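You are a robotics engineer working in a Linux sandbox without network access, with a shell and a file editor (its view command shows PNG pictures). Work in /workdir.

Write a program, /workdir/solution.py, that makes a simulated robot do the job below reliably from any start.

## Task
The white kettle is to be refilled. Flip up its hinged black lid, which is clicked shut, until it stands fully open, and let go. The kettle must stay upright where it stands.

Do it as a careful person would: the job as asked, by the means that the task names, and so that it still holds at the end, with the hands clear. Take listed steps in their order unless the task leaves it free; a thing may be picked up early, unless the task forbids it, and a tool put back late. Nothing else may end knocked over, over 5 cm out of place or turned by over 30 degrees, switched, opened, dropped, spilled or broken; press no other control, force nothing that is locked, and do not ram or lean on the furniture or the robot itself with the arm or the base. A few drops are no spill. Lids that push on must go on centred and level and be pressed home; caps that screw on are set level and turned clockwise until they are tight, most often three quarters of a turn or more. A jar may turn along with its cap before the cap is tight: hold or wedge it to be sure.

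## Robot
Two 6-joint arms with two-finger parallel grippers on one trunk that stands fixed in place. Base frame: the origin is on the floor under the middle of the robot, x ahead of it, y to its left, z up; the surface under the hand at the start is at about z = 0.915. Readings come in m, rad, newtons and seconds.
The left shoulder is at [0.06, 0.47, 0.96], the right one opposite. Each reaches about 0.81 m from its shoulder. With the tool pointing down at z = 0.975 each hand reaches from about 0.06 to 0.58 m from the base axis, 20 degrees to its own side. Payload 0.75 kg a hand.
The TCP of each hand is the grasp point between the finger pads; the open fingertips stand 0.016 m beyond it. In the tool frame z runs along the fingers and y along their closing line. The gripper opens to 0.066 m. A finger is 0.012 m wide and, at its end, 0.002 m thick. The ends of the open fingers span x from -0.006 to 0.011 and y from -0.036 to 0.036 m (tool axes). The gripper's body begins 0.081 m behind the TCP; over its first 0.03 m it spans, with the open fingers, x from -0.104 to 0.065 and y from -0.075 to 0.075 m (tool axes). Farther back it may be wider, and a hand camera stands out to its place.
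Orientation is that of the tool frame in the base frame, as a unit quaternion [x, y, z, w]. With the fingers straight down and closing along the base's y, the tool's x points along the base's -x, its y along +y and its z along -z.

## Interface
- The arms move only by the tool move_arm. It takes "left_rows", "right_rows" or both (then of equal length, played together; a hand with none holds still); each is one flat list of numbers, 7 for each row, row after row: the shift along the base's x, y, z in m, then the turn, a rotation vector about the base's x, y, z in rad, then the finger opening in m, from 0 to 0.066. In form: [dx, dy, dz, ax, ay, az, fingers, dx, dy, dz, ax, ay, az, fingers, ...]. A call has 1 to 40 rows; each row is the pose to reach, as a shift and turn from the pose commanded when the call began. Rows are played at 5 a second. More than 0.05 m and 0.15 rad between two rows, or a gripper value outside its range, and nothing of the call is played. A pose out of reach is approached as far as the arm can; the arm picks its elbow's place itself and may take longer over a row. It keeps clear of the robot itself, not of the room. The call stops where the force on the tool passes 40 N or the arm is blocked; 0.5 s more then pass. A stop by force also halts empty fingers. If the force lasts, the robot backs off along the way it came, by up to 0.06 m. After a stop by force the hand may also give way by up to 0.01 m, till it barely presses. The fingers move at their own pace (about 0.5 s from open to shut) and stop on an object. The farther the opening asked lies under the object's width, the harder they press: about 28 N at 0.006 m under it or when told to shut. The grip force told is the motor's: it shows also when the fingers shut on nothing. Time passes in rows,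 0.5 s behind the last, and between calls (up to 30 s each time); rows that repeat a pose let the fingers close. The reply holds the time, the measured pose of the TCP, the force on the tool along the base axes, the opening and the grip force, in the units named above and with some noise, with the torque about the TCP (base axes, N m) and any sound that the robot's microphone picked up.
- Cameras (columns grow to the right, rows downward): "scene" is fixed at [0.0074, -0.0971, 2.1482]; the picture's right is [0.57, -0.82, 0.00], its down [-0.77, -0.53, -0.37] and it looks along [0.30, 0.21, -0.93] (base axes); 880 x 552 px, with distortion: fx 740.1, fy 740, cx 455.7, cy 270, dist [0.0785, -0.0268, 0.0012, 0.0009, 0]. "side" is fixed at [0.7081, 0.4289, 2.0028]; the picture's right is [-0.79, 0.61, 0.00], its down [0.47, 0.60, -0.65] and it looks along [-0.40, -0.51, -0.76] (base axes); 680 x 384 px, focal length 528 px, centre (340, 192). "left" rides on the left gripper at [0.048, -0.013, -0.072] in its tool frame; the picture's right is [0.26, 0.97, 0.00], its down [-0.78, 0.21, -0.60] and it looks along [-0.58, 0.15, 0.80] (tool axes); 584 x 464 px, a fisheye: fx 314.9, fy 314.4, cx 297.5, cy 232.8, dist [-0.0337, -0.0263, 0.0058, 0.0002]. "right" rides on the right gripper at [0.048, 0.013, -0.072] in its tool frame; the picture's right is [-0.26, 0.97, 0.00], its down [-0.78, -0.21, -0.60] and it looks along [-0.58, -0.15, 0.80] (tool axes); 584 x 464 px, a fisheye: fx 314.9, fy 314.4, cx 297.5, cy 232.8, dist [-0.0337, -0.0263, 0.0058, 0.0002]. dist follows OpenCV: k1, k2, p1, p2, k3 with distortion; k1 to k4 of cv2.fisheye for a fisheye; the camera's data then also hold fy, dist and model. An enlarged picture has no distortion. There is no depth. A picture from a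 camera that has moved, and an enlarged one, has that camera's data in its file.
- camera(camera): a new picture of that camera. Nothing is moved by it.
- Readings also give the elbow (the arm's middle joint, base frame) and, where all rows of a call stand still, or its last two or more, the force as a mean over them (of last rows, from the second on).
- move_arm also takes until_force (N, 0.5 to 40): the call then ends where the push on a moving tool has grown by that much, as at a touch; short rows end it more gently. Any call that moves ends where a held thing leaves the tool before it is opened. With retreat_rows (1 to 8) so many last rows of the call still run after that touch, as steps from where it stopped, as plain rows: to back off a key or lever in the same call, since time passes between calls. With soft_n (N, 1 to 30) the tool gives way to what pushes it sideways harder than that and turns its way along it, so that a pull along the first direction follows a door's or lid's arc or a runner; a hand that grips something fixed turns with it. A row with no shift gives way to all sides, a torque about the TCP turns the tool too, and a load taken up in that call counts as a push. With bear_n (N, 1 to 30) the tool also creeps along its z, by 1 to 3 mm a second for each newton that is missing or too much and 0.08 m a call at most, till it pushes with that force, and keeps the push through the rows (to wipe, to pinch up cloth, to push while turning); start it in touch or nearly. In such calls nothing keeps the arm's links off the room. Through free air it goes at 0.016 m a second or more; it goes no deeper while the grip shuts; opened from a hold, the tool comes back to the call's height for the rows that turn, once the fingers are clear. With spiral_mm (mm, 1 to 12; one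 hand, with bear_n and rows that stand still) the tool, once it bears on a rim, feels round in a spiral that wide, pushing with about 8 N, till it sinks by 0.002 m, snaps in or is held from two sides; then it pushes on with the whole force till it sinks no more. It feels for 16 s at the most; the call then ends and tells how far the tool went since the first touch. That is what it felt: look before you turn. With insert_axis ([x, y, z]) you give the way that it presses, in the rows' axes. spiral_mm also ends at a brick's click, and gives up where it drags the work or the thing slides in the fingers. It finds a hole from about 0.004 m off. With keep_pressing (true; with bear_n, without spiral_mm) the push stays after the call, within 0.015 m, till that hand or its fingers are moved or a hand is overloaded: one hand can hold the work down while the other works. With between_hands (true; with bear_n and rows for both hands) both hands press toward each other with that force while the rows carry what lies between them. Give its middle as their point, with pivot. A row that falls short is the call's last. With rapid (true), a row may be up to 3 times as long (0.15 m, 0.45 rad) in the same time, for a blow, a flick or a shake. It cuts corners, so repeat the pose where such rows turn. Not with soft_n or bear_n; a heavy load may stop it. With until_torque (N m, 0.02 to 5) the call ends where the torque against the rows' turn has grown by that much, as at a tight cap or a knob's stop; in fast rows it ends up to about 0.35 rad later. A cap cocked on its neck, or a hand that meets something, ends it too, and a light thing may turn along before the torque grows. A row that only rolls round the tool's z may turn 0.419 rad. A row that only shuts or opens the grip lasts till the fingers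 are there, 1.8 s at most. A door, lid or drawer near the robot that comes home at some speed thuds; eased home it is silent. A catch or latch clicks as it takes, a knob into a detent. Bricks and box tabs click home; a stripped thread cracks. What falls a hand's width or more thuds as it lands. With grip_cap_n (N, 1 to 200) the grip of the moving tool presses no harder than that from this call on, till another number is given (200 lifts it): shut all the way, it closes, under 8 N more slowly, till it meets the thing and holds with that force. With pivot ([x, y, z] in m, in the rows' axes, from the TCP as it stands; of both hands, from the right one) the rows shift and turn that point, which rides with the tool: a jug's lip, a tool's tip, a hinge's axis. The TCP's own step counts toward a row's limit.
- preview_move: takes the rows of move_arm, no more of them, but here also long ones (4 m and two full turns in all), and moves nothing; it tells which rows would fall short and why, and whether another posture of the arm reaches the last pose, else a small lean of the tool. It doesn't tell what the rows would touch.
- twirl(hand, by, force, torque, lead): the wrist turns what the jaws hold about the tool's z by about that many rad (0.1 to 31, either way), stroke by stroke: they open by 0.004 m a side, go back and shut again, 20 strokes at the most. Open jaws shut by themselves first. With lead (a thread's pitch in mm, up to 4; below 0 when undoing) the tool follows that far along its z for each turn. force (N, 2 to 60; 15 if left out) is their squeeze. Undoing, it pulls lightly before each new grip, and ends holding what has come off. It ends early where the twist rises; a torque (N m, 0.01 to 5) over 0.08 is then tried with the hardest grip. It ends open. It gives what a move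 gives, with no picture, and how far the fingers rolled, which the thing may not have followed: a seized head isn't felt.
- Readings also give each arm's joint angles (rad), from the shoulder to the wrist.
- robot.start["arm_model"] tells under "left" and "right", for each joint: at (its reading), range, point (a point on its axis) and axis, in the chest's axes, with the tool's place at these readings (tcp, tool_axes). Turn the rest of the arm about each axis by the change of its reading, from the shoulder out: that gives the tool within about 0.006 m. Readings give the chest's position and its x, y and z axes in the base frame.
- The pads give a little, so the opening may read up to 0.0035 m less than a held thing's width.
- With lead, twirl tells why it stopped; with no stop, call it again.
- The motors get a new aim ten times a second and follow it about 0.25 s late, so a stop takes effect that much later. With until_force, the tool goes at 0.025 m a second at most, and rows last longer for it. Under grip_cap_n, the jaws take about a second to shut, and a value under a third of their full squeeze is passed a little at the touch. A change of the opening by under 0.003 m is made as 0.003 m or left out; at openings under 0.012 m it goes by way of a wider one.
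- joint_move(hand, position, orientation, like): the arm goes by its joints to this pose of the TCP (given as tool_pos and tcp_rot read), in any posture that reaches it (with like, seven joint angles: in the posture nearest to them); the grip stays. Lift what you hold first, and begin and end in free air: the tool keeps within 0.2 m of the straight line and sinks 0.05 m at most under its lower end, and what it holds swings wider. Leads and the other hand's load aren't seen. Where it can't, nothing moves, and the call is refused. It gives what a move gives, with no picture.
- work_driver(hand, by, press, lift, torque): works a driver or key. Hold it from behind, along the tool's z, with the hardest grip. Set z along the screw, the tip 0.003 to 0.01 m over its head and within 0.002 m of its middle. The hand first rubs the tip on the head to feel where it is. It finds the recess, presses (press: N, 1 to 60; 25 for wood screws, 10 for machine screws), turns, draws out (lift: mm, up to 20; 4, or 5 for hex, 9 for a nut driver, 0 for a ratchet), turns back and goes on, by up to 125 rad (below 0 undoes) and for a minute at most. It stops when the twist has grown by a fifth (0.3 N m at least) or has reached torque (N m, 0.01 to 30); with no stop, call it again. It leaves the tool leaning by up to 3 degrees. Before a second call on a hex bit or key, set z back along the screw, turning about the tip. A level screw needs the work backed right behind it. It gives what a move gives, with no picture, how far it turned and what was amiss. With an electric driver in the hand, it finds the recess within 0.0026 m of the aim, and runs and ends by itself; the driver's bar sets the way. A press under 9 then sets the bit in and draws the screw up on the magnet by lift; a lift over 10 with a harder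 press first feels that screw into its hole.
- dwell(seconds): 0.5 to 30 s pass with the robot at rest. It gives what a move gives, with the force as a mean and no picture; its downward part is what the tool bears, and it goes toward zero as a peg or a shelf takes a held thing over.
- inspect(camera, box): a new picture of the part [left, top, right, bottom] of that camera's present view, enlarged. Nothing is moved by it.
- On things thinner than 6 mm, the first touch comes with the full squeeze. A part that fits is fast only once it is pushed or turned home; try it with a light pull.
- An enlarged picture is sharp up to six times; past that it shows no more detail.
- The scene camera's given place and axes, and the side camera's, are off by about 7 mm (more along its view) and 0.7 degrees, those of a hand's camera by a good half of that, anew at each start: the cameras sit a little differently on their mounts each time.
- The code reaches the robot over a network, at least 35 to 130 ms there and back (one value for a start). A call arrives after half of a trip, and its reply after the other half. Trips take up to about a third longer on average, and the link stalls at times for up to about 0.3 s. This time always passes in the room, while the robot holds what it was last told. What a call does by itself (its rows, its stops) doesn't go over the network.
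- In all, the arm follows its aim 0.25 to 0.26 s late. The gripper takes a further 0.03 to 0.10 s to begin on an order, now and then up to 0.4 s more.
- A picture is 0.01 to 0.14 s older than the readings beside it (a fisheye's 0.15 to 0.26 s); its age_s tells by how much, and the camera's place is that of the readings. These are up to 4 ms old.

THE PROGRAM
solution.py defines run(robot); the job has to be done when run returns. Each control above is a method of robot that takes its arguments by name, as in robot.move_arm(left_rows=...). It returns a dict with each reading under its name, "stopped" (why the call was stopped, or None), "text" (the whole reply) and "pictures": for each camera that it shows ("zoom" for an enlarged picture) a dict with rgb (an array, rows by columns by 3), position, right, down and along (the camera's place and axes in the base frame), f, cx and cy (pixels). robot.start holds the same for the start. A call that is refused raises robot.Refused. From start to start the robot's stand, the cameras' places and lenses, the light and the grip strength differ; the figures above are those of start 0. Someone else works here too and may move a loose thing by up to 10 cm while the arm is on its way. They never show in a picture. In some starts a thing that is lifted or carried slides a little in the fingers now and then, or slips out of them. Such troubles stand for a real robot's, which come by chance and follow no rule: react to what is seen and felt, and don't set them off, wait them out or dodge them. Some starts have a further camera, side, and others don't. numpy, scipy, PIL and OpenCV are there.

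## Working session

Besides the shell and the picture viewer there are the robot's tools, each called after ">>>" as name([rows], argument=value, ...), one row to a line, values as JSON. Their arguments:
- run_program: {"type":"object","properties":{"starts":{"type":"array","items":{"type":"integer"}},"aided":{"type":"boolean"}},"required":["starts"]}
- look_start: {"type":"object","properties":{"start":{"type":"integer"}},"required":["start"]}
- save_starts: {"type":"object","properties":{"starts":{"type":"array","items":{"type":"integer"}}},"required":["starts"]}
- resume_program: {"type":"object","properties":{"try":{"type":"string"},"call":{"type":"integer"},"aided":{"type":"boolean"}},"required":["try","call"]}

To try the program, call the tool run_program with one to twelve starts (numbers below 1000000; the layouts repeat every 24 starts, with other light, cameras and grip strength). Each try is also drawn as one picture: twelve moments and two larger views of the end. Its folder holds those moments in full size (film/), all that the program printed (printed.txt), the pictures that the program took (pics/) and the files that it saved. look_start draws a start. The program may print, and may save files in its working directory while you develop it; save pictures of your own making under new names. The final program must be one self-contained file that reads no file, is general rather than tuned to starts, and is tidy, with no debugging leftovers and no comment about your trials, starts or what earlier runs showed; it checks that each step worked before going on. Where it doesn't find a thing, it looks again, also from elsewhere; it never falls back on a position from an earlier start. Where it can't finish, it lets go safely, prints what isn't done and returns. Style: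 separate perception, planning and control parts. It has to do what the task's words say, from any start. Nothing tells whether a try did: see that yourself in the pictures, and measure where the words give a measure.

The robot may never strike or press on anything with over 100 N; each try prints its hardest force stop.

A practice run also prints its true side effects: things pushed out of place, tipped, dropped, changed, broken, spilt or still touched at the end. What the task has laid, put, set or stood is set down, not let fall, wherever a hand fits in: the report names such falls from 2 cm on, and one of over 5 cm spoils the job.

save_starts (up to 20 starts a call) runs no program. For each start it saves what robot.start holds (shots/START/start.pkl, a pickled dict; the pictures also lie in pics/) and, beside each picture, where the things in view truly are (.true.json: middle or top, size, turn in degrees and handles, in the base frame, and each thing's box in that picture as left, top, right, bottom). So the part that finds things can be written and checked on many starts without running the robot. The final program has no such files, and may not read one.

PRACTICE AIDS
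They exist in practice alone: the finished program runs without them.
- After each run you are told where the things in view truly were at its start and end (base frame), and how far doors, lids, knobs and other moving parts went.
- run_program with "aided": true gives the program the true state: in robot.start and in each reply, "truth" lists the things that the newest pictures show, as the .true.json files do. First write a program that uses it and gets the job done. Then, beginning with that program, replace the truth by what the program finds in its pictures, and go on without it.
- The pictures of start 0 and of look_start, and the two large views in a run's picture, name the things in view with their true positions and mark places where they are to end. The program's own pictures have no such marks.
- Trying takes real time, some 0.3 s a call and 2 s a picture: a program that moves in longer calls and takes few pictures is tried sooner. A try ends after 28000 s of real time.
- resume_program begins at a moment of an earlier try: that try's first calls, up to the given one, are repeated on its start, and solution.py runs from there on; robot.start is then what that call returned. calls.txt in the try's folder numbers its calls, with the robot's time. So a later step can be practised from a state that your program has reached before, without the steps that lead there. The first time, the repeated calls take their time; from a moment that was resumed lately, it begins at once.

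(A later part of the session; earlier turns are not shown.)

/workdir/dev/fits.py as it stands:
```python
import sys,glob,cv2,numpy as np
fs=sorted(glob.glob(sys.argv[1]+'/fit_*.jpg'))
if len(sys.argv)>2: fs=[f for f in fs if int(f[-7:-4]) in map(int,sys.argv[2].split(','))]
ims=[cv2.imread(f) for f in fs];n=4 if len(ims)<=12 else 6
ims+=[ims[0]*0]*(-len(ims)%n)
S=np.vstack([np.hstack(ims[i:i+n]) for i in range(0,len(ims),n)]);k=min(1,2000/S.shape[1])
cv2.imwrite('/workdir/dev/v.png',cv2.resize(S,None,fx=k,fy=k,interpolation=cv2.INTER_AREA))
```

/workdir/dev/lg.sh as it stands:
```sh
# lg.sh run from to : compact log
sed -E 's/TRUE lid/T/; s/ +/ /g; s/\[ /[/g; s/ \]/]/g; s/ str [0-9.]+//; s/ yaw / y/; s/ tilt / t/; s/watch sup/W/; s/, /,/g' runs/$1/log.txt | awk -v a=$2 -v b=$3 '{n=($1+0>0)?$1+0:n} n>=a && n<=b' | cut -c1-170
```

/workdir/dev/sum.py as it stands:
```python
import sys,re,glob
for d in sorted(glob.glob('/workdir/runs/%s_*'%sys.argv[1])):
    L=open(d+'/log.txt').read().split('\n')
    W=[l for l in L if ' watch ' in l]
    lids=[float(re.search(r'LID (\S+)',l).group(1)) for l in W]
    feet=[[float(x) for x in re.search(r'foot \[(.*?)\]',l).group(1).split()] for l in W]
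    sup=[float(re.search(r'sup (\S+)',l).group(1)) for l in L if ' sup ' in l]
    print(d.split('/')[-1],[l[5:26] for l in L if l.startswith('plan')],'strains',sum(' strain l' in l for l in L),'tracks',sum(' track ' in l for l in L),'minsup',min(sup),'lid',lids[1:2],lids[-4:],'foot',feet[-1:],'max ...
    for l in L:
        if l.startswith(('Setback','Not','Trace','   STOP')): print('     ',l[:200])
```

>>> run_program(starts=[41,42,43,44,45,46,47,48,49,50,51,52])

```text
start 41: the program ran to its end; ended at 110 s after 60 calls; force stops 0; side effects: none; picture: runs/024_start41/film.png
truly, at the start (base frame, m): kettle lid middle [0.439, -0.017, 1.114], turned to -0.0 degrees (shut 0.0, open 82.0); slice of bread middle [0.371, 0.5, 0.922]; slice of bread middle [0.371, 0.36, 0.922]; toaster browning dial middle [0.521, 0.47, 0.953], turned to 100.0 degrees (shut 0.0, open 250.0); toaster cancel button middle [0.525, 0.53, 0.953], slid to -0.0 (shut 0.0, open 0.002); dispenser tap middle [0.555, -0.65, 1.114], turned to 0.0 degrees (shut 0.0, open 50.0); cereal dispenser knob middle [0.551, -0.3, 1.067], turned to -0.0 degrees (shut 0.0, open 360.0); toaster lever middle [0.631, 0.5, 1.041], slid to -0.0 (shut 0.0, open 0.076); toaster middle [0.662, 0.5, 1.01], turned -90.0 degrees; cereal dispenser middle [0.64, -0.3, 1.1], turned -90.0 degrees; iced tea dispenser middle [0.658, -0.65, 1.079], turned -90.0 degrees; dispenser lid middle [0.68, -0.65, 1.258], turned 90.0 degrees
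truly, at the end (base frame, m): kettle lid middle [0.44, 0.04, 1.171], turned to 81.7 degrees (shut 0.0, open 82.0); slice of bread middle [0.371, 0.5, 0.922]; slice of bread middle [0.371, 0.36, 0.922]; toaster browning dial middle [0.521, 0.47, 0.953], turned to 100.0 degrees (shut 0.0, open 250.0); toaster cancel button middle [0.525, 0.53, 0.953], slid to -0.0 (shut 0.0, open 0.002); dispenser tap middle [0.555, -0.65, 1.114], turned to 0.0 degrees (shut 0.0, open 50.0); cereal dispenser knob middle [0.551, -0.3, 1.067], turned to -0.0 degrees (shut 0.0, open 360.0); toaster lever middle [0.631, 0.5, 1.041], slid to -0.0 (shut 0.0, open 0.076); toaster middle [0.662, 0.5, 1.01], turned -90.0 degrees; cereal dispenser middle [0.64, -0.3, 1.1], turned -90.0 degrees; iced tea dispenser middle [0.658, -0.65, 1.079], turned -90.0 degrees; dispenser lid middle [0.68, -0.65, 1.258], turned 90.0 degrees
truly, parts that move: kettle lid turns from 0 (shut) to 82 (open) degrees: -0 at the start, -0 to 81.7 on the way, 81.7 at the end; toaster browning dial turns from 0 (shut) to 250 (open) degrees: 100 at the start, 100 to 100 on the way, 100 at the end; toaster cancel button slides from 0 (shut) to 2 (open) mm: -0 at the start, -0 to -0 on the way, -0 at the end; dispenser tap turns from 0 (shut) to 50 (open) degrees: 0 at the start, 0 to 0 on the way, 0 at the end; cereal dispenser knob turns from 0 (shut) to 360 (open) degrees: -0 at the start, -0 to -0 on the way, -0 at the end; toaster lever slides from 0 (shut) to 76 (open) mm: -0 at the start, -0 to -0 on the way, -0 at the end; kettle switch turns from 0 (shut) to 14 (open) degrees: -0 at the start, -0 to -0 on the way, 0 at the end
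60 Done: the lid stands fully open, the kettle is upright and the hands are clear.

start 42: the program ran to its end; ended at 109 s after 59 calls; force stops 0; side effects: none; picture: runs/024_start42/film.png
truly, at the start (base frame, m): kettle lid middle [0.439, -0.017, 1.114], turned to -0.0 degrees (shut 0.0, open 82.0); slice of bread middle [0.371, 0.5, 0.922]; slice of bread middle [0.371, 0.36, 0.922]; toaster browning dial middle [0.521, 0.47, 0.953], turned to 100.0 degrees (shut 0.0, open 250.0); toaster cancel button middle [0.525, 0.53, 0.953], slid to -0.0 (shut 0.0, open 0.002); dispenser tap middle [0.555, -0.65, 1.114], turned to 0.0 degrees (shut 0.0, open 50.0); cereal dispenser knob middle [0.551, -0.3, 1.067], turned to -0.0 degrees (shut 0.0, open 360.0); toaster lever middle [0.631, 0.5, 1.041], slid to -0.0 (shut 0.0, open 0.076); toaster middle [0.662, 0.5, 1.01], turned -90.0 degrees; cereal dispenser middle [0.64, -0.3, 1.1], turned -90.0 degrees; iced tea dispenser middle [0.658, -0.65, 1.079], turned -90.0 degrees; dispenser lid middle [0.68, -0.65, 1.258], turned 90.0 degrees
truly, at the end (base frame, m): kettle lid middle [0.44, 0.036, 1.171], turned to 81.9 degrees (shut 0.0, open 82.0); slice of bread middle [0.371, 0.5, 0.922]; slice of bread middle [0.371, 0.36, 0.922]; toaster browning dial middle [0.521, 0.47, 0.953], turned to 100.0 degrees (shut 0.0, open 250.0); toaster cancel button middle [0.525, 0.53, 0.953], slid to -0.0 (shut 0.0, open 0.002); dispenser tap middle [0.555, -0.65, 1.114], turned to 0.0 degrees (shut 0.0, open 50.0); cereal dispenser knob middle [0.551, -0.3, 1.067], turned to -0.0 degrees (shut 0.0, open 360.0); toaster lever middle [0.631, 0.5, 1.041], slid to -0.0 (shut 0.0, open 0.076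); toaster middle [0.662, 0.5, 1.01], turned -90.0 degrees; cereal dispenser middle [0.64, -0.3, 1.1], turned -90.0 degrees; iced tea dispenser middle [0.658, -0.65, 1.079], turned -90.0 degrees; dispenser lid middle [0.68, -0.65, 1.258], turned 90.0 degrees
truly, parts that move: kettle lid turns from 0 (shut) to 82 (open) degrees: -0 at the start, -0 to 81.9 on the way, 81.9 at the end; toaster browning dial turns from 0 (shut) to 250 (open) degrees: 100 at the start, 100 to 100 on the way, 100 at the end; toaster cancel button slides from 0 (shut) to 2 (open) mm: -0 at the start, -0 to -0 on the way, -0 at the end; dispenser tap turns from 0 (shut) to 50 (open) degrees: 0 at the start, 0 to 0 on the way, 0 at the end; cereal dispenser knob turns from 0 (shut) to 360 (open) degrees: -0 at the start, -0 to -0 on the way, -0 at the end; toaster lever slides from 0 (shut) to 76 (open) mm: -0 at the start, -0 to -0 on the way, -0 at the end; kettle switch turns from 0 (shut) to 14 (open) degrees: -0 at the start, -0 to -0 on the way, 0 at the end
59 Done: the lid stands fully open, the kettle is upright and the hands are clear.

start 43: the program ran to its end; ended at 108 s after 65 calls; force stops 0; side effects: none; picture: runs/024_start43/film.png
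truly, at the start (base frame, m): kettle lid middle [0.439, -0.017, 1.114], turned to -0.0 degrees (shut 0.0, open 82.0); slice of bread middle [0.371, 0.5, 0.922]; slice of bread middle [0.371, 0.36, 0.922]; toaster browning dial middle [0.521, 0.47, 0.953], turned to 100.0 degrees (shut 0.0, open 250.0); toaster cancel button middle [0.525, 0.53, 0.953], slid to -0.0 (shut 0.0, open 0.002); dispenser tap middle [0.555, -0.65, 1.114], turned to 0.0 degrees (shut 0.0, open 50.0); cereal dispenser knob middle [0.551, -0.3, 1.067], turned to -0.0 degrees (shut 0.0, open 360.0); toaster lever middle [0.631, 0.5, 1.041], slid to -0.0 (shut 0.0, open 0.076); toaster middle [0.662, 0.5, 1.01], turned -90.0 degrees; cereal dispenser middle [0.64, -0.3, 1.1], turned -90.0 degrees; iced tea dispenser middle [0.658, -0.65, 1.079], turned -90.0 degrees; dispenser lid middle [0.68, -0.65, 1.258], turned 90.0 degrees
truly, at the end (base frame, m): kettle lid middle [0.44, 0.036, 1.171], turned to 82.0 degrees (shut 0.0, open 82.0); slice of bread middle [0.371, 0.5, 0.922]; slice of bread middle [0.371, 0.36, 0.922]; toaster browning dial middle [0.521, 0.47, 0.953], turned to 100.0 degrees (shut 0.0, open 250.0); dispenser tap middle [0.555, -0.65, 1.114], turned to 0.0 degrees (shut 0.0, open 50.0); toaster cancel button middle [0.525, 0.53, 0.953], slid to -0.0 (shut 0.0, open 0.002); cereal dispenser knob middle [0.551, -0.3, 1.067], turned to -0.0 degrees (shut 0.0, open 360.0); toaster lever middle [0.631, 0.5, 1.041], slid to -0.0 (shut 0.0, open 0.076); toaster middle [0.662, 0.5, 1.01], turned -90.0 degrees; cereal dispenser middle [0.64, -0.3, 1.1], turned -90.0 degrees; iced tea dispenser middle [0.658, -0.65, 1.079], turned -90.0 degrees; dispenser lid middle [0.68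, -0.65, 1.258], turned 90.0 degrees
truly, parts that move: kettle lid turns from 0 (shut) to 82 (open) degrees: -0 at the start, -0 to 82 on the way, 82 at the end; toaster browning dial turns from 0 (shut) to 250 (open) degrees: 100 at the start, 100 to 100 on the way, 100 at the end; toaster cancel button slides from 0 (shut) to 2 (open) mm: -0 at the start, -0 to -0 on the way, -0 at the end; dispenser tap turns from 0 (shut) to 50 (open) degrees: 0 at the start, 0 to 0 on the way, 0 at the end; cereal dispenser knob turns from 0 (shut) to 360 (open) degrees: -0 at the start, -0 to -0 on the way, -0 at the end; toaster lever slides from 0 (shut) to 76 (open) mm: -0 at the start, -0 to -0 on the way, -0 at the end; kettle switch turns from 0 (shut) to 14 (open) degrees: -0 at the start, -0 to -0 on the way, 0 at the end
65 Done: the lid stands fully open, the kettle is upright and the hands are clear.

start 44: the program ran to its end; ended at 110 s after 64 calls; force stops 0; side effects: none; picture: runs/024_start44/film.png
truly, at the start (base frame, m): kettle lid middle [0.439, -0.017, 1.114], turned to -0.0 degrees (shut 0.0, open 82.0); slice of bread middle [0.371, 0.5, 0.922]; slice of bread middle [0.371, 0.36, 0.922]; toaster browning dial middle [0.521, 0.47, 0.953], turned to 100.0 degrees (shut 0.0, open 250.0); toaster cancel button middle [0.525, 0.53, 0.953], slid to -0.0 (shut 0.0, open 0.002); dispenser tap middle [0.555, -0.65, 1.114], turned to 0.0 degrees (shut 0.0, open 50.0); cereal dispenser knob middle [0.551, -0.3, 1.067], turned to -0.0 degrees (shut 0.0, open 360.0); toaster lever middle [0.631, 0.5, 1.041], slid to -0.0 (shut 0.0, open 0.076); toaster middle [0.662, 0.5, 1.01], turned -90.0 degrees; cereal dispenser middle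 [0.64, -0.3, 1.1], turned -90.0 degrees; iced tea dispenser middle [0.658, -0.65, 1.079], turned -90.0 degrees; dispenser lid middle [0.68, -0.65, 1.258], turned 90.0 degrees
truly, at the end (base frame, m): kettle lid middle [0.438, 0.033, 1.171], turned to 82.0 degrees (shut 0.0, open 82.0); slice of bread middle [0.371, 0.5, 0.922]; slice of bread middle [0.371, 0.36, 0.922]; toaster browning dial middle [0.521, 0.47, 0.953], turned to 100.0 degrees (shut 0.0, open 250.0); toaster cancel button middle [0.525, 0.53, 0.953], slid to -0.0 (shut 0.0, open 0.002); dispenser tap middle [0.555, -0.65, 1.114], turned to 0.0 degrees (shut 0.0, open 50.0); cereal dispenser knob middle [0.551, -0.3, 1.067], turned to -0.0 degrees (shut 0.0, open 360.0); toaster lever middle [0.631, 0.5, 1.041], slid to -0.0 (shut 0.0, open 0.076); toaster middle [0.662, 0.5, 1.01], turned -90.0 degrees; cereal dispenser middle [0.64, -0.3, 1.1], turned -90.0 degrees; iced tea dispenser middle [0.658, -0.65, 1.079], turned -90.0 degrees; dispenser lid middle [0.68, -0.65, 1.258], turned 90.0 degrees
truly, parts that move: kettle lid turns from 0 (shut) to 82 (open) degrees: -0 at the start, -0 to 82 on the way, 82 at the end; toaster browning dial turns from 0 (shut) to 250 (open) degrees: 100 at the start, 100 to 100 on the way, 100 at the end; toaster cancel button slides from 0 (shut) to 2 (open) mm: -0 at the start, -0 to -0 on the way, -0 at the end; dispenser tap turns from 0 (shut) to 50 (open) degrees: 0 at the start, 0 to 0 on the way, 0 at the end; cereal dispenser knob turns from 0 (shut) to 360 (open) degrees: -0 at the start, -0 to -0 on the way, -0 at the end; toaster lever slides from 0 (shut) to 76 (open) mm: -0 at the start, -0 to -0 on the way, -0 at the end; kettle switch turns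 from 0 (shut) to 14 (open) degrees: -0 at the start, -0 to -0 on the way, 0 at the end; snack cupboard drawer slides from 0 (shut) to 420 (open) mm: 0 at the start, 0 to 0 on the way, 0 at the end
64 Done: the lid stands fully open, the kettle is upright and the hands are clear.

start 45: the program ran to its end; ended at 158 s after 82 calls; force stops 0; side effects: none; picture: runs/024_start45/film.png
truly, at the start (base frame, m): kettle lid middle [0.439, -0.017, 1.114], turned to -0.0 degrees (shut 0.0, open 82.0); slice of bread middle [0.371, 0.5, 0.922]; slice of bread middle [0.371, 0.36, 0.922]; toaster browning dial middle [0.521, 0.47, 0.953], turned to 100.0 degrees (shut 0.0, open 250.0); toaster cancel button middle [0.525, 0.53, 0.953], slid to -0.0 (shut 0.0, open 0.002); dispenser tap middle [0.555, -0.65, 1.114], turned to 0.0 degrees (shut 0.0, open 50.0); cereal dispenser knob middle [0.551, -0.3, 1.067], turned to -0.0 degrees (shut 0.0, open 360.0); toaster lever middle [0.631, 0.5, 1.041], slid to -0.0 (shut 0.0, open 0.076); toaster middle [0.662, 0.5, 1.01], turned -90.0 degrees; cereal dispenser middle [0.64, -0.3, 1.1], turned -90.0 degrees; iced tea dispenser middle [0.658, -0.65, 1.079], turned -90.0 degrees; dispenser lid middle [0.68, -0.65, 1.258], turned 90.0 degrees
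truly, at the end (base frame, m): kettle lid middle [0.441, 0.037, 1.171], turned to 82.0 degrees (shut 0.0, open 82.0); slice of bread middle [0.371, 0.5, 0.922]; slice of bread middle [0.371, 0.36, 0.922]; toaster browning dial middle [0.521, 0.47, 0.953], turned to 100.0 degrees (shut 0.0, open 250.0); dispenser tap middle [0.555, -0.65, 1.114], turned to 0.0 degrees (shut 0.0, open 50.0); toaster cancel button middle [0.525, 0.53, 0.953], slid to -0.0 (shut 0.0, open 0.002); cereal dispenser knob middle [0.551, -0.3, 1.067], turned to -0.0 degrees (shut 0.0, open 360.0); toaster lever middle [0.631, 0.5, 1.041], slid to -0.0 (shut 0.0, open 0.076); toaster middle [0.662, 0.5, 1.01], turned -90.0 degrees; cereal dispenser middle [0.64, -0.3, 1.1], turned -90.0 degrees; iced tea dispenser middle [0.658, -0.65, 1.079], turned -90.0 degrees; dispenser lid middle [0.68, -0.65, 1.258], turned 90.0 degrees
truly, parts that move: kettle lid turns from 0 (shut) to 82 (open) degrees: -0 at the start, -0 to 82 on the way, 82 at the end; toaster browning dial turns from 0 (shut) to 250 (open) degrees: 100 at the start, 100 to 100 on the way, 100 at the end; toaster cancel button slides from 0 (shut) to 2 (open) mm: -0 at the start, -0 to -0 on the way, -0 at the end; dispenser tap turns from 0 (shut) to 50 (open) degrees: 0 at the start, 0 to 0 on the way, 0 at the end; cereal dispenser knob turns from 0 (shut) to 360 (open) degrees: -0 at the start, -0 to -0 on the way, -0 at the end; toaster lever slides from 0 (shut) to 76 (open) mm: -0 at the start, -0 to -0 on the way, -0 at the end; kettle switch turns from 0 (shut) to 14 (open) degrees: -0 at the start, -0 to -0 on the way, 0 at the end; snack cupboard drawer slides from 0 (shut) to 420 (open) mm: 0 at the start, 0 to 0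 on the way, 0 at the end
53    STOP stopped in row 5 (left hand): the held thing left the tool; the commanded pose is now the measured one
58 Setback: the knob is not between the fingers.
82 Done: the lid stands fully open, the kettle is upright and the hands are clear.

start 46: the program ran to its end; ended at 104 s after 60 calls; force stops 0; side effects: none; picture: runs/024_start46/film.png
truly, at the start (base frame, m): kettle lid middle [0.439, -0.017, 1.114], turned to -0.0 degrees (shut 0.0, open 82.0); slice of bread middle [0.371, 0.5, 0.922]; slice of bread middle [0.371, 0.36, 0.922]; toaster browning dial middle [0.521, 0.47, 0.953], turned to 100.0 degrees (shut 0.0, open 250.0); toaster cancel button middle [0.525, 0.53, 0.953], slid to -0.0 (shut 0.0, open 0.002); dispenser tap middle [0.555, -0.65, 1.114], turned to 0.0 degrees (shut 0.0, open 50.0); cereal dispenser knob middle [0.551, -0.3, 1.067], turned to -0.0 degrees (shut 0.0, open 360.0); toaster lever middle [0.631, 0.5, 1.041], slid to -0.0 (shut 0.0, open 0.076); toaster middle [0.662, 0.5, 1.01], turned -90.0 degrees; cereal dispenser middle [0.64, -0.3, 1.1], turned -90.0 degrees; iced tea dispenser middle [0.658, -0.65, 1.079], turned -90.0 degrees; dispenser lid middle [0.68, -0.65, 1.258], turned 90.0 degrees
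truly, at the end (base frame, m): kettle lid middle [0.442, 0.036, 1.171], turned to 82.0 degrees (shut 0.0, open 82.0); slice of bread middle [0.371, 0.5, 0.922]; slice of bread middle [0.371, 0.36, 0.922]; toaster browning dial middle [0.521, 0.47, 0.953], turned to 100.0 degrees (shut 0.0, open 250.0); toaster cancel button middle [0.525, 0.53, 0.953], slid to -0.0 (shut 0.0, open 0.002); dispenser tap middle [0.555, -0.65, 1.114], turned to 0.0 degrees (shut 0.0, open 50.0); cereal dispenser knob middle [0.551, -0.3, 1.067], turned to -0.0 degrees (shut 0.0, open 360.0); toaster lever middle [0.631, 0.5, 1.041], slid to -0.0 (shut 0.0, open 0.076); toaster middle [0.662, 0.5, 1.01], turned -90.0 degrees; cereal dispenser middle [0.64, -0.3, 1.1], turned -90.0 degrees; iced tea dispenser middle [0.658, -0.65, 1.079], turned -90.0 degrees; dispenser lid middle [0.68, -0.65, 1.258], turned 90.0 degrees
truly, parts that move: kettle lid turns from 0 (shut) to 82 (open) degrees: -0 at the start, -0 to 82 on the way, 82 at the end; toaster browning dial turns from 0 (shut) to 250 (open) degrees: 100 at the start, 100 to 100 on the way, 100 at the end; toaster cancel button slides from 0 (shut) to 2 (open) mm: -0 at the start, -0 to -0 on the way, -0 at the end; dispenser tap turns from 0 (shut) to 50 (open) degrees: 0 at the start, 0 to 0 on the way, 0 at the end; cereal dispenser knob turns from 0 (shut) to 360 (open) degrees: -0 at the start, -0 to -0 on the way, -0 at the end; toaster lever slides from 0 (shut) to 76 (open) mm: -0 at the start, -0 to -0 on the way, -0 at the end; kettle switch turns from 0 (shut) to 14 (open) degrees: -0 at the start, -0 to -0 on the way, 0 at the end
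60 Done: the lid stands fully open, the kettle is upright and the hands are clear.

start 47: the program ran to its end; ended at 110 s after 67 calls; force stops 0; side effects: none; picture: runs/024_start47/film.png
truly, at the start (base frame, m): kettle lid middle [0.439, -0.017, 1.114], turned to -0.0 degrees (shut 0.0, open 82.0); slice of bread middle [0.371, 0.5, 0.922]; slice of bread middle [0.371, 0.36, 0.922]; toaster browning dial middle [0.521, 0.47, 0.953], turned to 100.0 degrees (shut 0.0, open 250.0); toaster cancel button middle [0.525, 0.53, 0.953], slid to -0.0 (shut 0.0, open 0.002); dispenser tap middle [0.555, -0.65, 1.114], turned to 0.0 degrees (shut 0.0, open 50.0); cereal dispenser knob middle [0.551, -0.3, 1.067], turned to -0.0 degrees (shut 0.0, open 360.0); toaster lever middle [0.631, 0.5, 1.041], slid to -0.0 (shut 0.0, open 0.076); toaster middle [0.662, 0.5, 1.01], turned -90.0 degrees; cereal dispenser middle [0.64, -0.3, 1.1], turned -90.0 degrees; iced tea dispenser middle [0.658, -0.65, 1.079], turned -90.0 degrees; dispenser lid middle [0.68, -0.65, 1.258], turned 90.0 degrees
truly, at the end (base frame, m): kettle lid middle [0.44, 0.034, 1.171], turned to 82.0 degrees (shut 0.0, open 82.0); slice of bread middle [0.371, 0.5, 0.922]; slice of bread middle [0.371, 0.36, 0.922]; toaster browning dial middle [0.521, 0.47, 0.953], turned to 100.0 degrees (shut 0.0, open 250.0); dispenser tap middle [0.555, -0.65, 1.114], turned to 0.0 degrees (shut 0.0, open 50.0); cereal dispenser knob middle [0.551, -0.3, 1.067], turned to -0.0 degrees (shut 0.0, open 360.0); toaster lever middle [0.631, 0.5, 1.041], slid to -0.0 (shut 0.0, open 0.076); toaster middle [0.662, 0.5, 1.01], turned -90.0 degrees; cereal dispenser middle [0.64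, -0.3, 1.1], turned -90.0 degrees; iced tea dispenser middle [0.658, -0.65, 1.079], turned -90.0 degrees; dispenser lid middle [0.68, -0.65, 1.258], turned 90.0 degrees
truly, parts that move: kettle lid turns from 0 (shut) to 82 (open) degrees: -0 at the start, -0 to 82 on the way, 82 at the end; toaster browning dial turns from 0 (shut) to 250 (open) degrees: 100 at the start, 100 to 100 on the way, 100 at the end; toaster cancel button slides from 0 (shut) to 2 (open) mm: -0 at the start, -0 to -0 on the way, -0 at the end; dispenser tap turns from 0 (shut) to 50 (open) degrees: 0 at the start, 0 to 0 on the way, 0 at the end; cereal dispenser knob turns from 0 (shut) to 360 (open) degrees: -0 at the start, -0 to -0 on the way, -0 at the end; toaster lever slides from 0 (shut) to 76 (open) mm: -0 at the start, -0 to -0 on the way, -0 at the end; kettle switch turns from 0 (shut) to 14 (open) degrees: -0 at the start, -0 to -0 on the way, 0 at the end
67 Done: the lid stands fully open, the kettle is upright and the hands are clear.

start 48: the program ran to its end; ended at 113 s after 66 calls; force stops 0; side effects: none; picture: runs/024_start48/film.png
truly, at the start (base frame, m): kettle lid middle [0.439, -0.067, 1.114], turned to -0.0 degrees (shut 0.0, open 82.0); slice of bread middle [0.371, 0.45, 0.922]; cereal dispenser knob middle [0.551, -0.35, 1.067], turned to -0.0 degrees (shut 0.0, open 360.0); slice of bread middle [0.371, 0.31, 0.922]; toaster cancel button middle [0.525, 0.48, 0.953], slid to -0.0 (shut 0.0, open 0.002); toaster browning dial middle [0.521, 0.42, 0.953], turned to 100.0 degrees (shut 0.0, open 250.0); dispenser tap middle [0.555, -0.7, 1.114], turned to 0.0 degrees (shut 0.0, open 50.0); toaster lever middle [0.631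, 0.45, 1.041], slid to -0.0 (shut 0.0, open 0.076); cereal dispenser middle [0.64, -0.35, 1.1], turned -90.0 degrees; toaster middle [0.662, 0.45, 1.01], turned -90.0 degrees; iced tea dispenser middle [0.658, -0.7, 1.079], turned -90.0 degrees; breakfast drawers top drawer middle [0.491, -0.451, 0.754], slid to 0.0 (shut 0.0, open 0.42)
truly, at the end (base frame, m): kettle lid middle [0.44, -0.015, 1.171], turned to 81.8 degrees (shut 0.0, open 82.0); slice of bread middle [0.371, 0.45, 0.922]; cereal dispenser knob middle [0.551, -0.35, 1.067], turned to -0.0 degrees (shut 0.0, open 360.0); slice of bread middle [0.371, 0.31, 0.922]; toaster cancel button middle [0.525, 0.48, 0.953], slid to -0.0 (shut 0.0, open 0.002); toaster browning dial middle [0.521, 0.42, 0.953], turned to 100.0 degrees (shut 0.0, open 250.0); dispenser tap middle [0.555, -0.7, 1.114], turned to 0.0 degrees (shut 0.0, open 50.0); toaster lever middle [0.631, 0.45, 1.041], slid to -0.0 (shut 0.0, open 0.076); cereal dispenser middle [0.64, -0.35, 1.1], turned -90.0 degrees; toaster middle [0.662, 0.45, 1.01], turned -90.0 degrees; iced tea dispenser middle [0.658, -0.7, 1.079], turned -90.0 degrees; breakfast drawers top drawer middle [0.491, -0.451, 0.754], slid to 0.0 (shut 0.0, open 0.42)
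truly, parts that move: kettle lid turns from 0 (shut) to 82 (open) degrees: -0 at the start, -0 to 82 on the way, 81.8 at the end; cereal dispenser knob turns from 0 (shut) to 360 (open) degrees: -0 at the start, -0 to -0 on the way, -0 at the end; toaster cancel button slides from 0 (shut) to 2 (open) mm: -0 at the start, -0 to -0 on the way, -0 at the end; toaster browning dial turns from 0 (shut) to 250 (open) degrees: 100 at the start, 100 to 100 on the way, 100 at the end; dispenser tap turns from 0 (shut) to 50 (open) degrees: 0 at the start, 0 to 0 on the way, 0 at the end; toaster lever slides from 0 (shut) to 76 (open) mm: -0 at the start, -0 to -0 on the way, -0 at the end; breakfast drawers top drawer slides from 0 (shut) to 420 (open) mm: 0 at the start, 0 to 0 on the way, 0 at the end; kettle switch turns from 0 (shut) to 14 (open) degrees: -0 at the start, -0 to -0 on the way, 0 at the end
66 Done: the lid stands fully open, the kettle is upright and the hands are clear.

start 49: the program ran to its end; ended at 105 s after 61 calls; force stops 0; side effects: none; picture: runs/024_start49/film.png
truly, at the start (base frame, m): kettle lid middle [0.439, 0.033, 1.114], turned to -0.0 degrees (shut 0.0, open 82.0); slice of bread middle [0.371, 0.41, 0.922]; slice of bread middle [0.371, 0.55, 0.922]; dispenser tap middle [0.555, -0.6, 1.114], turned to 0.0 degrees (shut 0.0, open 50.0); toaster browning dial middle [0.521, 0.52, 0.953], turned to 100.0 degrees (shut 0.0, open 250.0); toaster cancel button middle [0.525, 0.58, 0.953], slid to -0.0 (shut 0.0, open 0.002); cereal dispenser knob middle [0.551, -0.25, 1.067], turned to -0.0 degrees (shut 0.0, open 360.0); toaster lever middle [0.631, 0.55, 1.041], slid to -0.0 (shut 0.0, open 0.076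); toaster middle [0.662, 0.55, 1.01], turned -90.0 degrees; iced tea dispenser middle [0.658, -0.6, 1.079], turned -90.0 degrees; dispenser lid middle [0.68, -0.6, 1.258], turned 90.0 degrees; cereal dispenser middle [0.64, -0.25, 1.1], turned -90.0 degrees
truly, at the end (base frame, m): kettle lid middle [0.44, 0.083, 1.171], turned to 81.8 degrees (shut 0.0, open 82.0); slice of bread middle [0.371, 0.41, 0.922]; slice of bread middle [0.371, 0.55, 0.922]; dispenser tap middle [0.555, -0.6, 1.114], turned to 0.0 degrees (shut 0.0, open 50.0); toaster browning dial middle [0.521, 0.52, 0.953], turned to 100.0 degrees (shut 0.0, open 250.0); cereal dispenser knob middle [0.551, -0.25, 1.067], turned to -0.0 degrees (shut 0.0, open 360.0); toaster lever middle [0.631, 0.55, 1.041], slid to -0.0 (shut 0.0, open 0.076); iced tea dispenser middle [0.658, -0.6, 1.079], turned -90.0 degrees; toaster middle [0.662, 0.55, 1.01], turned -90.0 degrees; dispenser lid middle [0.68, -0.6, 1.258], turned 90.0 degrees; cereal dispenser middle [0.64, -0.25, 1.1], turned -90.0 degrees
truly, parts that move: kettle lid turns from 0 (shut) to 82 (open) degrees: -0 at the start, -0 to 82 on the way, 81.8 at the end; dispenser tap turns from 0 (shut) to 50 (open) degrees: 0 at the start, 0 to 0 on the way, 0 at the end; toaster browning dial turns from 0 (shut) to 250 (open) degrees: 100 at the start, 100 to 100 on the way, 100 at the end; toaster cancel button slides from 0 (shut) to 2 (open) mm: -0 at the start, -0 to -0 on the way, -0 at the end; cereal dispenser knob turns from 0 (shut) to 360 (open) degrees: -0 at the start, -0 to -0 on the way, -0 at the end; toaster lever slides from 0 (shut) to 76 (open) mm: -0 at the start, -0 to -0 on the way, -0 at the end; kettle switch turns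 from 0 (shut) to 14 (open) degrees: -0 at the start, -0 to -0 on the way, 0 at the end
61 Done: the lid stands fully open, the kettle is upright and the hands are clear.

start 50: the program ran to its end; ended at 147 s after 62 calls; force stops 0; side effects: none; picture: runs/024_start50/film.png
truly, at the start (base frame, m): kettle lid middle [0.439, -0.017, 1.114], turned to -0.0 degrees (shut 0.0, open 82.0); slice of bread middle [0.371, 0.5, 0.922]; slice of bread middle [0.371, 0.36, 0.922]; toaster browning dial middle [0.521, 0.47, 0.953], turned to 100.0 degrees (shut 0.0, open 250.0); dispenser tap middle [0.555, -0.65, 1.114], turned to 0.0 degrees (shut 0.0, open 50.0); toaster cancel button middle [0.525, 0.53, 0.953], slid to -0.0 (shut 0.0, open 0.002); cereal dispenser knob middle [0.551, -0.3, 1.067], turned to -0.0 degrees (shut 0.0, open 360.0); toaster lever middle [0.631, 0.5, 1.041], slid to -0.0 (shut 0.0, open 0.076); toaster middle [0.662, 0.5, 1.01], turned -90.0 degrees; cereal dispenser middle [0.64, -0.3, 1.1], turned -90.0 degrees; iced tea dispenser middle [0.658, -0.65, 1.079], turned -90.0 degrees; dispenser lid middle [0.68, -0.65, 1.258], turned 90.0 degrees
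truly, at the end (base frame, m): kettle lid middle [0.439, -0.017, 1.114], turned to -0.0 degrees (shut 0.0, open 82.0); slice of bread middle [0.371, 0.5, 0.922]; slice of bread middle [0.371, 0.36, 0.922]; toaster browning dial middle [0.521, 0.47, 0.953], turned to 100.0 degrees (shut 0.0, open 250.0); dispenser tap middle [0.555, -0.65, 1.114], turned to 0.0 degrees (shut 0.0, open 50.0); toaster cancel button middle [0.525, 0.53, 0.953], slid to -0.0 (shut 0.0, open 0.002); cereal dispenser knob middle [0.551, -0.3, 1.067], turned to -0.0 degrees (shut 0.0, open 360.0); toaster lever middle [0.631, 0.5, 1.041], slid to -0.0 (shut 0.0, open 0.076); toaster middle [0.662, 0.5, 1.01], turned -90.0 degrees; cereal dispenser middle [0.64, -0.3, 1.1], turned -90.0 degrees; iced tea dispenser middle [0.658, -0.65, 1.079], turned -90.0 degrees; dispenser lid middle [0.68, -0.65, 1.258], turned 90.0 degrees
truly, parts that move: kettle lid turns from 0 (shut) to 82 (open) degrees: -0 at the start, -0 to -0 on the way, -0 at the end; toaster browning dial turns from 0 (shut) to 250 (open) degrees: 100 at the start, 100 to 100 on the way, 100 at the end; dispenser tap turns from 0 (shut) to 50 (open) degrees: 0 at the start, 0 to 0 on the way, 0 at the end; toaster cancel button slides from 0 (shut) to 2 (open) mm: -0 at the start, -0 to -0 on the way, -0 at the end; cereal dispenser knob turns from 0 (shut) to 360 (open) degrees: -0 at the start, -0 to -0 on the way, -0 at the end; toaster lever slides from 0 (shut) to 76 (open) mm: -0 at the start, -0 to -0 on the way, -0 at the end; kettle switch turns from 0 (shut) to 14 (open) degrees: -0 at the start, -0 to -0 on the way, -0 at the end
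14 Setback: the left camera does not show its fingers clearly.
26 Setback: the left camera does not show its fingers clearly.
38 Setback: the left camera does not show its fingers clearly.
50 Setback: the left camera does not show its fingers clearly.
62 Setback: the left camera does not show its fingers clearly.
62 Not done: the kettle's lid could not be left standing fully open.

start 51: the program ran to its end; ended at 109 s after 63 calls; force stops 0; side effects: none; picture: runs/024_start51/film.png
truly, at the start (base frame, m): kettle lid middle [0.439, -0.067, 1.114], turned to -0.0 degrees (shut 0.0, open 82.0); slice of bread middle [0.371, 0.45, 0.922]; cereal dispenser knob middle [0.551, -0.35, 1.067], turned to -0.0 degrees (shut 0.0, open 360.0); slice of bread middle [0.371, 0.31, 0.922]; toaster cancel button middle [0.525, 0.48, 0.953], slid to -0.0 (shut 0.0, open 0.002); toaster browning dial middle [0.521, 0.42, 0.953], turned to 100.0 degrees (shut 0.0, open 250.0); dispenser tap middle [0.555, -0.7, 1.114], turned to 0.0 degrees (shut 0.0, open 50.0); toaster lever middle [0.631, 0.45, 1.041], slid to -0.0 (shut 0.0, open 0.076); cereal dispenser middle [0.64, -0.35, 1.1], turned -90.0 degrees; toaster middle [0.662, 0.45, 1.01], turned -90.0 degrees; iced tea dispenser middle [0.658, -0.7, 1.079], turned -90.0 degrees; breakfast drawers top drawer middle [0.491, -0.451, 0.754], slid to 0.0 (shut 0.0, open 0.42)
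truly, at the end (base frame, m): kettle lid middle [0.441, -0.013, 1.171], turned to 82.0 degrees (shut 0.0, open 82.0); slice of bread middle [0.371, 0.45, 0.922]; cereal dispenser knob middle [0.551, -0.35, 1.067], turned to -0.0 degrees (shut 0.0, open 360.0); slice of bread middle [0.371, 0.31, 0.922]; toaster cancel button middle [0.525, 0.48, 0.953], slid to -0.0 (shut 0.0, open 0.002); toaster browning dial middle [0.521, 0.42, 0.953], turned to 100.0 degrees (shut 0.0, open 250.0); dispenser tap middle [0.555, -0.7, 1.114], turned to 0.0 degrees (shut 0.0, open 50.0); toaster lever middle [0.631, 0.45, 1.041], slid to -0.0 (shut 0.0, open 0.076); cereal dispenser middle [0.64, -0.35, 1.1], turned -90.0 degrees; toaster middle [0.662, 0.45, 1.01], turned -90.0 degrees; iced tea dispenser middle [0.658, -0.7, 1.079], turned -90.0 degrees; breakfast drawers top drawer middle [0.491, -0.451, 0.754], slid to 0.0 (shut 0.0, open 0.42)
truly, parts that move: kettle lid turns from 0 (shut) to 82 (open) degrees: -0 at the start, -0 to 82 on the way, 82 at the end; cereal dispenser knob turns from 0 (shut) to 360 (open) degrees: -0 at the start, -0 to -0 on the way, -0 at the end; toaster cancel button slides from 0 (shut) to 2 (open) mm: -0 at the start, -0 to -0 on the way, -0 at the end; toaster browning dial turns from 0 (shut) to 250 (open) degrees: 100 at the start, 100 to 100 on the way, 100 at the end; dispenser tap turns from 0 (shut) to 50 (open) degrees: 0 at the start, 0 to 0 on the way, 0 at the end; toaster lever slides from 0 (shut) to 76 (open) mm: -0 at the start, -0 to -0 on the way, -0 at the end; breakfast drawers top drawer slides from 0 (shut) to 420 (open) mm: 0 at the start, 0 to 0 on the way, 0 at the end; kettle switch turns from 0 (shut) to 14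 (open) degrees: -0 at the start, -0 to -0 on the way, 0 at the end
63 Done: the lid stands fully open, the kettle is upright and the hands are clear.

start 52: the program ran to its end; ended at 103 s after 59 calls; force stops 0; side effects: none; picture: runs/024_start52/film.png
truly, at the start (base frame, m): kettle lid middle [0.439, 0.033, 1.114], turned to -0.0 degrees (shut 0.0, open 82.0); slice of bread middle [0.371, 0.41, 0.922]; slice of bread middle [0.371, 0.55, 0.922]; dispenser tap middle [0.555, -0.6, 1.114], turned to 0.0 degrees (shut 0.0, open 50.0); toaster browning dial middle [0.521, 0.52, 0.953], turned to 100.0 degrees (shut 0.0, open 250.0); toaster cancel button middle [0.525, 0.58, 0.953], slid to -0.0 (shut 0.0, open 0.002); cereal dispenser knob middle [0.551, -0.25, 1.067], turned to -0.0 degrees (shut 0.0, open 360.0); toaster lever middle [0.631, 0.55, 1.041], slid to -0.0 (shut 0.0, open 0.076); toaster middle [0.662, 0.55, 1.01], turned -90.0 degrees; iced tea dispenser middle [0.658, -0.6, 1.079], turned -90.0 degrees; dispenser lid middle [0.68, -0.6, 1.258], turned 90.0 degrees; cereal dispenser middle [0.64, -0.25, 1.1], turned -90.0 degrees
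truly, at the end (base frame, m): kettle lid middle [0.443, 0.086, 1.171], turned to 82.0 degrees (shut 0.0, open 82.0); slice of bread middle [0.371, 0.41, 0.922]; slice of bread middle [0.371, 0.55, 0.922]; dispenser tap middle [0.555, -0.6, 1.114], turned to 0.0 degrees (shut 0.0, open 50.0); toaster browning dial middle [0.521, 0.52, 0.953], turned to 100.0 degrees (shut 0.0, open 250.0); toaster cancel button middle [0.525, 0.58, 0.953], slid to -0.0 (shut 0.0, open 0.002); cereal dispenser knob middle [0.551, -0.25, 1.067], turned to -0.0 degrees (shut 0.0, open 360.0); toaster lever middle [0.631, 0.55, 1.041], slid to -0.0 (shut 0.0, open 0.076); toaster middle [0.662, 0.55, 1.01], turned -90.0 degrees; iced tea dispenser middle [0.658, -0.6, 1.079], turned -90.0 degrees; dispenser lid middle [0.68, -0.6, 1.258], turned 90.0 degrees; cereal dispenser middle [0.64, -0.25, 1.1], turned -90.0 degrees
truly, parts that move: kettle lid turns from 0 (shut) to 82 (open) degrees: -0 at the start, -0 to 82 on the way, 82 at the end; dispenser tap turns from 0 (shut) to 50 (open) degrees: 0 at the start, 0 to 0 on the way, 0 at the end; toaster browning dial turns from 0 (shut) to 250 (open) degrees: 100 at the start, 100 to 100 on the way, 100 at the end; toaster cancel button slides from 0 (shut) to 2 (open) mm: -0 at the start, -0 to -0 on the way, -0 at the end; cereal dispenser knob turns from 0 (shut) to 360 (open) degrees: -0 at the start, -0 to -0 on the way, -0 at the end; toaster lever slides from 0 (shut) to 76 (open) mm: -0 at the start, -0 to -0 on the way, -0 at the end; kettle switch turns from 0 (shut) to 14 (open) degrees: -0 at the start, -0 to -0 on the way, 0 at the end
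59 Done: the lid stands fully open, the kettle is upright and the hands are clear.
```

```bash
cd /workdir && python3 dev/sum.py 024; sh dev/lg.sh 024_start45 38 90; sh dev/lg.sh 024_start50 0 14; python3 dev/fits.py runs/024_start50 3,5,7,9,11,17,19,21
```

```text
024_start41 ['left [-48.  26.  80.]'] strains 7 tracks 6 minsup 0.58 lid [13.6] [63.0, 73.3, 82.7, 82.1] foot [[-3.9, 7.8, 0.4]] maxz 1.5 w 0.0208
024_start42 ['left [-54.  30.  80.]'] strains 6 tracks 6 minsup 0.64 lid [9.7] [59.3, 69.4, 81.2, 81.3] foot [[-2.3, 3.3, -0.1]] maxz 0.6 w 0.0212
024_start43 ['left [-54.  30.  80.]'] strains 8 tracks 7 minsup 0.62 lid [10.6] [65.9, 77.5, 82.6, 81.4] foot [[-1.1, 3.9, -0.3]] maxz 0.1 w 0.0218
024_start44 ['left [-54.  26.  65.]'] strains 7 tracks 6 minsup 0.61 lid [8.5] [78.4, 80.8, 81.6, 82.0] foot [[-0.8, -0.4, 0.3]] maxz 0.4 w 0.0228
024_start45 ['left [-54.  26.  65.]', 'left [-48.  26.  80.]'] strains 8 tracks 10 minsup 0.61 lid [10.1] [70.7, 75.4, 82.1, 82.4] foot [[-0.1, 0.3, 0.1]] maxz 0.9 w 0.0213
         STOP stopped in row 5 (left hand): the held thing left the tool; the commanded pose is now the measured one
      Setback: the knob is not between the fingers.
024_start46 ['left [-48.  26.  80.]'] strains 7 tracks 6 minsup 0.61 lid [8.5] [66.6, 77.7, 81.6, 82.0] foot [[0.1, 4.2, 0.4]] maxz 1.3 w 0.0209
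024_start47 ['left [-54.  30.  80.]'] strains 6 tracks 9 minsup 0.62 lid [9.3] [68.6, 80.0, 82.7, 82.1] foot [[-1.8, 1.9, 0.2]] maxz 0.3 w 0.0225
024_start48 ['left [-54.  22.  80.]'] strains 7 tracks 8 minsup 0.61 lid [13.3] [72.2, 80.5, 82.6, 81.1] foot [[-1.3, 2.2, -0.8]] maxz 0.0 w 0.0212
024_start49 ['left [-48.  30.  80.]'] strains 6 tracks 7 minsup 0.61 lid [12.0] [72.6, 80.8, 82.7, 81.9] foot [[0.5, -0.7, 0.3]] maxz 0.5 w 0.0211
024_start50 ['left [-48.  22.  80.]', 'left [-48.  22.  80.]', 'left [-48.  22.  80.]', 'left [-48.  22.  80.]', 'left [-48.  22.  80.]'] strains 0 tracks 0 minsup 0.41 lid [] [] foot [] maxz None w 0
      Setback: the left camera does not show its fingers clearly.
      Setback: the left camera does not show its fingers clearly.
      Setback: the left camera does not show its fingers clearly.
      Setback: the left camera does not show its fingers clearly.
      Setback: the left camera does not show its fingers clearly.
      Not done: the kettle's lid could not be left standing fully open.
024_start51 ['left [-54.  22.  80.]'] strains 8 tracks 6 minsup 0.62 lid [11.3] [68.5, 80.0, 82.2, 81.1] foot [[-0.4, 3.1, -0.0]] maxz 1.0 w 0.023
024_start52 ['left [-48.  30.  80.]'] strains 6 tracks 6 minsup 0.62 lid [9.2] [66.4, 78.9, 83.8, 82.2] foot [[2.2, 3.0, -0.2]] maxz 0.7 w 0.0211
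38 move r err [4. -3.6 9.6] [1.4 -1.7 -2.] lead [-4 6 -16 12 6 -10] F 16 w 0.0659 g 0.0 
39 W 0.66 lid 0.63 LID 10.1 foot [-1.3 -0. 0.1] rot [-0.1 -0. 0.3] 
41 move l err [-1.1 -0.7 0.2] [0.4 -0.5 -0.3] lead [-10 -38 -7 9 2 -1] F 20 w 0.0235 g 7.8 
42 W 0.64 lid 0.64 LID 22.1 foot [-1.2 -2.8 0.2] rot [-0.1 0. 2.] 
43 move l err [-0.7 -1.5 -0.4] [-0. 0.2 -0.4] lead [-11 -42 -2 6 1 0] F 15 w 0.0235 g 7.8 
44 W 0.64 lid 0.68 LID 32.4 foot [-1. -3.7 0.3] rot [-0. 0.1 3.] 
45 move l err [-0.5 -1.6 0.3] [-0.5 -0. 0.2] lead [-16 -43 -4 -19 10 20] F 19 w 0.0232 g 7.5 
46 W 0.64 lid 0.67 LID 41.5 foot [-1.2 -3.8 0.9] rot [-0.1 0.5 3.1] 
47 move l err [-1. -0.4 0.7] [-0. 0.1 0.] lead [-18 -41 -4 -16 13 15] F 19 w 0.0232 g 6.8 
48 W 0.64 lid 0.70 LID 52.2 foot [-1.4 -3.5 0.7] rot [-0.1 0.7 3.] 
49 move l err [1.4 2.1 -0.4] [0.1 -0.2 -0.1] lead [-11 -38 -5 -12 6 16] F 16 w 0.0227 g 5.8 
50 W 0.64 lid 0.70 LID 60.3 foot [0.1 3.1 0.] rot [0.1 0.1 -1.1] 
51 move l err [1.1 0.7 -0.] [0.2 0.2 0.1] lead [-9 -41 -2 -3 9 5] F 17 w 0.0227 g 5.8 
52 W 0.66 lid 0.71 LID 70.7 foot [0. 3.1 0.1] rot [0.1 0. -1.7] 
 STOP stopped in row 5 (left hand): the held thing left the tool; the commanded pose is now the measured one
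53 move l err [-0.7 3.9 10.1] [-0.8 -0.4 0.5] lead [0 0 0 0 0 0] F 2 w 0.0011 g 0.1 
55 move l err [-2.1 0.1 3.4] [0.3 -0.7 -0.2] lead [0 -16 5 -1 2 1] F 16 w 0.0659 g 0.1 
56 move l err [-2.6 0.3 7.2] [-0.2 0.2 -1.] lead [8 9 16 -16 -21 27] F 16 w 0.0659 g 0.1 
57 move l err [0.6 5.5 1.8] [-0.1 -0.3 0.5] lead [26 8 23 -18 -21 35] F 15 w 0.0659 g 0.0 
58 move r err [-0.4 0.1 4.6] [0.8 -0.9 0.5] lead [1 12 -5 -3 5 -4] F 14 w 0.0659 g 0.0 
Setback: the knob is not between the fingers.
59 search_kettle sup 0.66 knob [0.4474 0.043 1.1943] rot [0.4 0.2 -0.6] lid 76.7 2.9s 
plan left [-48. 26. 80.] post [0.25 -0.12 1.15] overview [0.38 0.17 1.16]
60 move r err [-3.6 -0.9 -2.6] [-0.2 0. -0.2] lead [-5 17 -18 6 -3 -13] F 12 w 0.0659 g 0.0 
61 search_kettle sup 0.66 knob [0.4513 0.046 1.1935] rot [0.2 1. -1.7] lid 75.6 2.1s 
62 move l err [-7.1 -6.4 -3.8] [0.1 1.8 0.] lead [14 3 19 -18 -36 8] F 19 w 0.0659 g 0.2 
63 search_kettle sup 0.64 knob [0.4396 0.0418 1.1909] rot [2.1 -2. -2.3] lid 75.6 2.4s 
64 move l err [-1.3 -0.3 -10.1] [1.3 1.3 1.] lead [7 12 3 -1 -10 -6] F 7 w 0.0659 g 0.0 
65 track l sup 0.63 knob 0.55 knob [0.4377 0.0416 1.1827] rot [1.1 -1.7 -2.6] lid 75.5 in tool [-0.1 -4.3 95.5] 
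66 move l err [-0.8 0.5 0.7] [-0. -0.6 0.] lead [6 16 -13 -4 -9 5] F 14 w 0.0659 g 0.1 
67 track l sup 0.61 knob 0.58 knob [0.4373 0.0419 1.1838] rot [1.5 -2. -2.9] lid 75.5 in tool [1.5 0.1 51.2] 
68 move l err [-0.6 0.1 -0.8] [0.2 0.1 -0.1] lead [6 17 -14 -7 -10 10] F 16 w 0.0659 g 0.1 
69 track l sup 0.62 knob 0.64 knob [0.4377 0.0409 1.185] rot [2.3 -1.8 -2.] lid 75.3 in tool [-0.3 -0.8 22.] 
70 move l err [-0. -0.2 0.6] [-0.1 0.1 -0.1] lead [6 15 -11 -7 -12 7] F 17 w 0.0659 g 0.2 
71 track l sup 0.62 knob 0.66 knob [0.4377 0.0408 1.1863] rot [2.6 -1.5 -1.7] lid 75.2 in tool [1.5 -0.3 5.8] 
72 W 0.64 lid 0.69 LID 75.4 foot [0. 0. 0.] rot [0. 0. 0.] 
75 move l err [-0.7 0.5 -0.6] [0.1 -0.2 -0.1] lead [-3 15 1 4 -3 4] F 6 w 0.0213 g 7.8 
76 W 0.65 lid 0.71 LID 82.1 foot [-0.1 0.2 0.2] rot [0. -0.1 -0.2] 
78 move l err [2.5 -1.5 -1.9] [0.3 0.4 0.1] lead [1 -19 6 -8 -2 -5] F 17 w 0.0659 g 0.1 
79 W 0.65 lid 0.71 LID 82.4 foot [-0.1 0.3 0.1] rot [0. -0.1 -0.] 
80 move l err [-0.8 0.6 3.5] [-0.3 0.5 -1.] lead [15 -11 14 -26 -27 17] F 13 w 0.0659 g 0.0 
81 move l err [-0.9 3.9 5.5] [0.6 -1.3 -0.3] lead [17 -13 36 -16 -26 35] F 11 w 0.0659 g 0.0 
82 move r err [3.7 -0.7 3.] [0.8 -0.7 0.2] lead [3 10 -1 -9 6 -8] F 15 w 0.0659 g 0.0 
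Done: the lid stands fully open,the kettle is upright and the hands are clear.
1 search_kettle sup 0.67 knob [0.4462 -0.0446 1.1243] rot [-0.9 0.2 0.8] lid -0.6 3.6s 
plan left [-48. 22. 80.] post [0.26 -0.14 1.15] overview [0.28 0.09 1.16]
2 move r err [-1.2 2.5 -6.7] [-0.2 0.4 0.2] lead [-4 7 -7 1 8 -4] F 5 w 0.066 g 0.1 
3 find_fingers sup 0.72 [3.6 4. -3.2] 0.3s 
4 move r err [2.1 -2.9 1.2] [-0.4 -0.5 -0.6] lead [-4 8 -18 8 5 -2] F 15 w 0.066 g 0.1 
5 search_kettle sup 0.68 knob [0.4411 -0.0473 1.1048] rot [-0.8 6.9 -0.7] lid -0.1 2.5s 
6 move l err [-0.3 -1.4 -7.] [0.6 0.5 -0.] lead [0 5 -14 9 -2 -9] F 13 w 0.066 g 0.2 
7 find_fingers sup 0.47 None 0.3s 
8 move l err [2.3 0.2 1.4] [-0.4 -0.4 0.2] lead [-1 2 -13 -13 6 13] F 14 w 0.066 g 0.0 
9 find_fingers sup 0.44 None 0.3s 
10 move l err [-0. 1.5 -0.6] [0. -0. 0.6] lead [1 7 -19 2 13 -2] F 14 w 0.066 g 0.0 
11 find_fingers sup 0.42 None 0.3s 
12 move l err [-1.4 0.2 0.7] [-0.1 0.3 -0.2] lead [1 9 -18 3 10 1] F 17 w 0.066 g 0.0 
13 move l err [-0.3 0.6 3.8] [0.2 -0.2 -0.1] lead [-6 8 -4 -1 1 -4] F 15 w 0.066 g 0.0 
14 move r err [0.1 0.1 3.1] [0.6 -0.7 0.3] lead [-2 12 -10 -3 6 0] F 15 w 0.066 g 0.0 
Setback: the left camera does not show its fingers clearly.
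```

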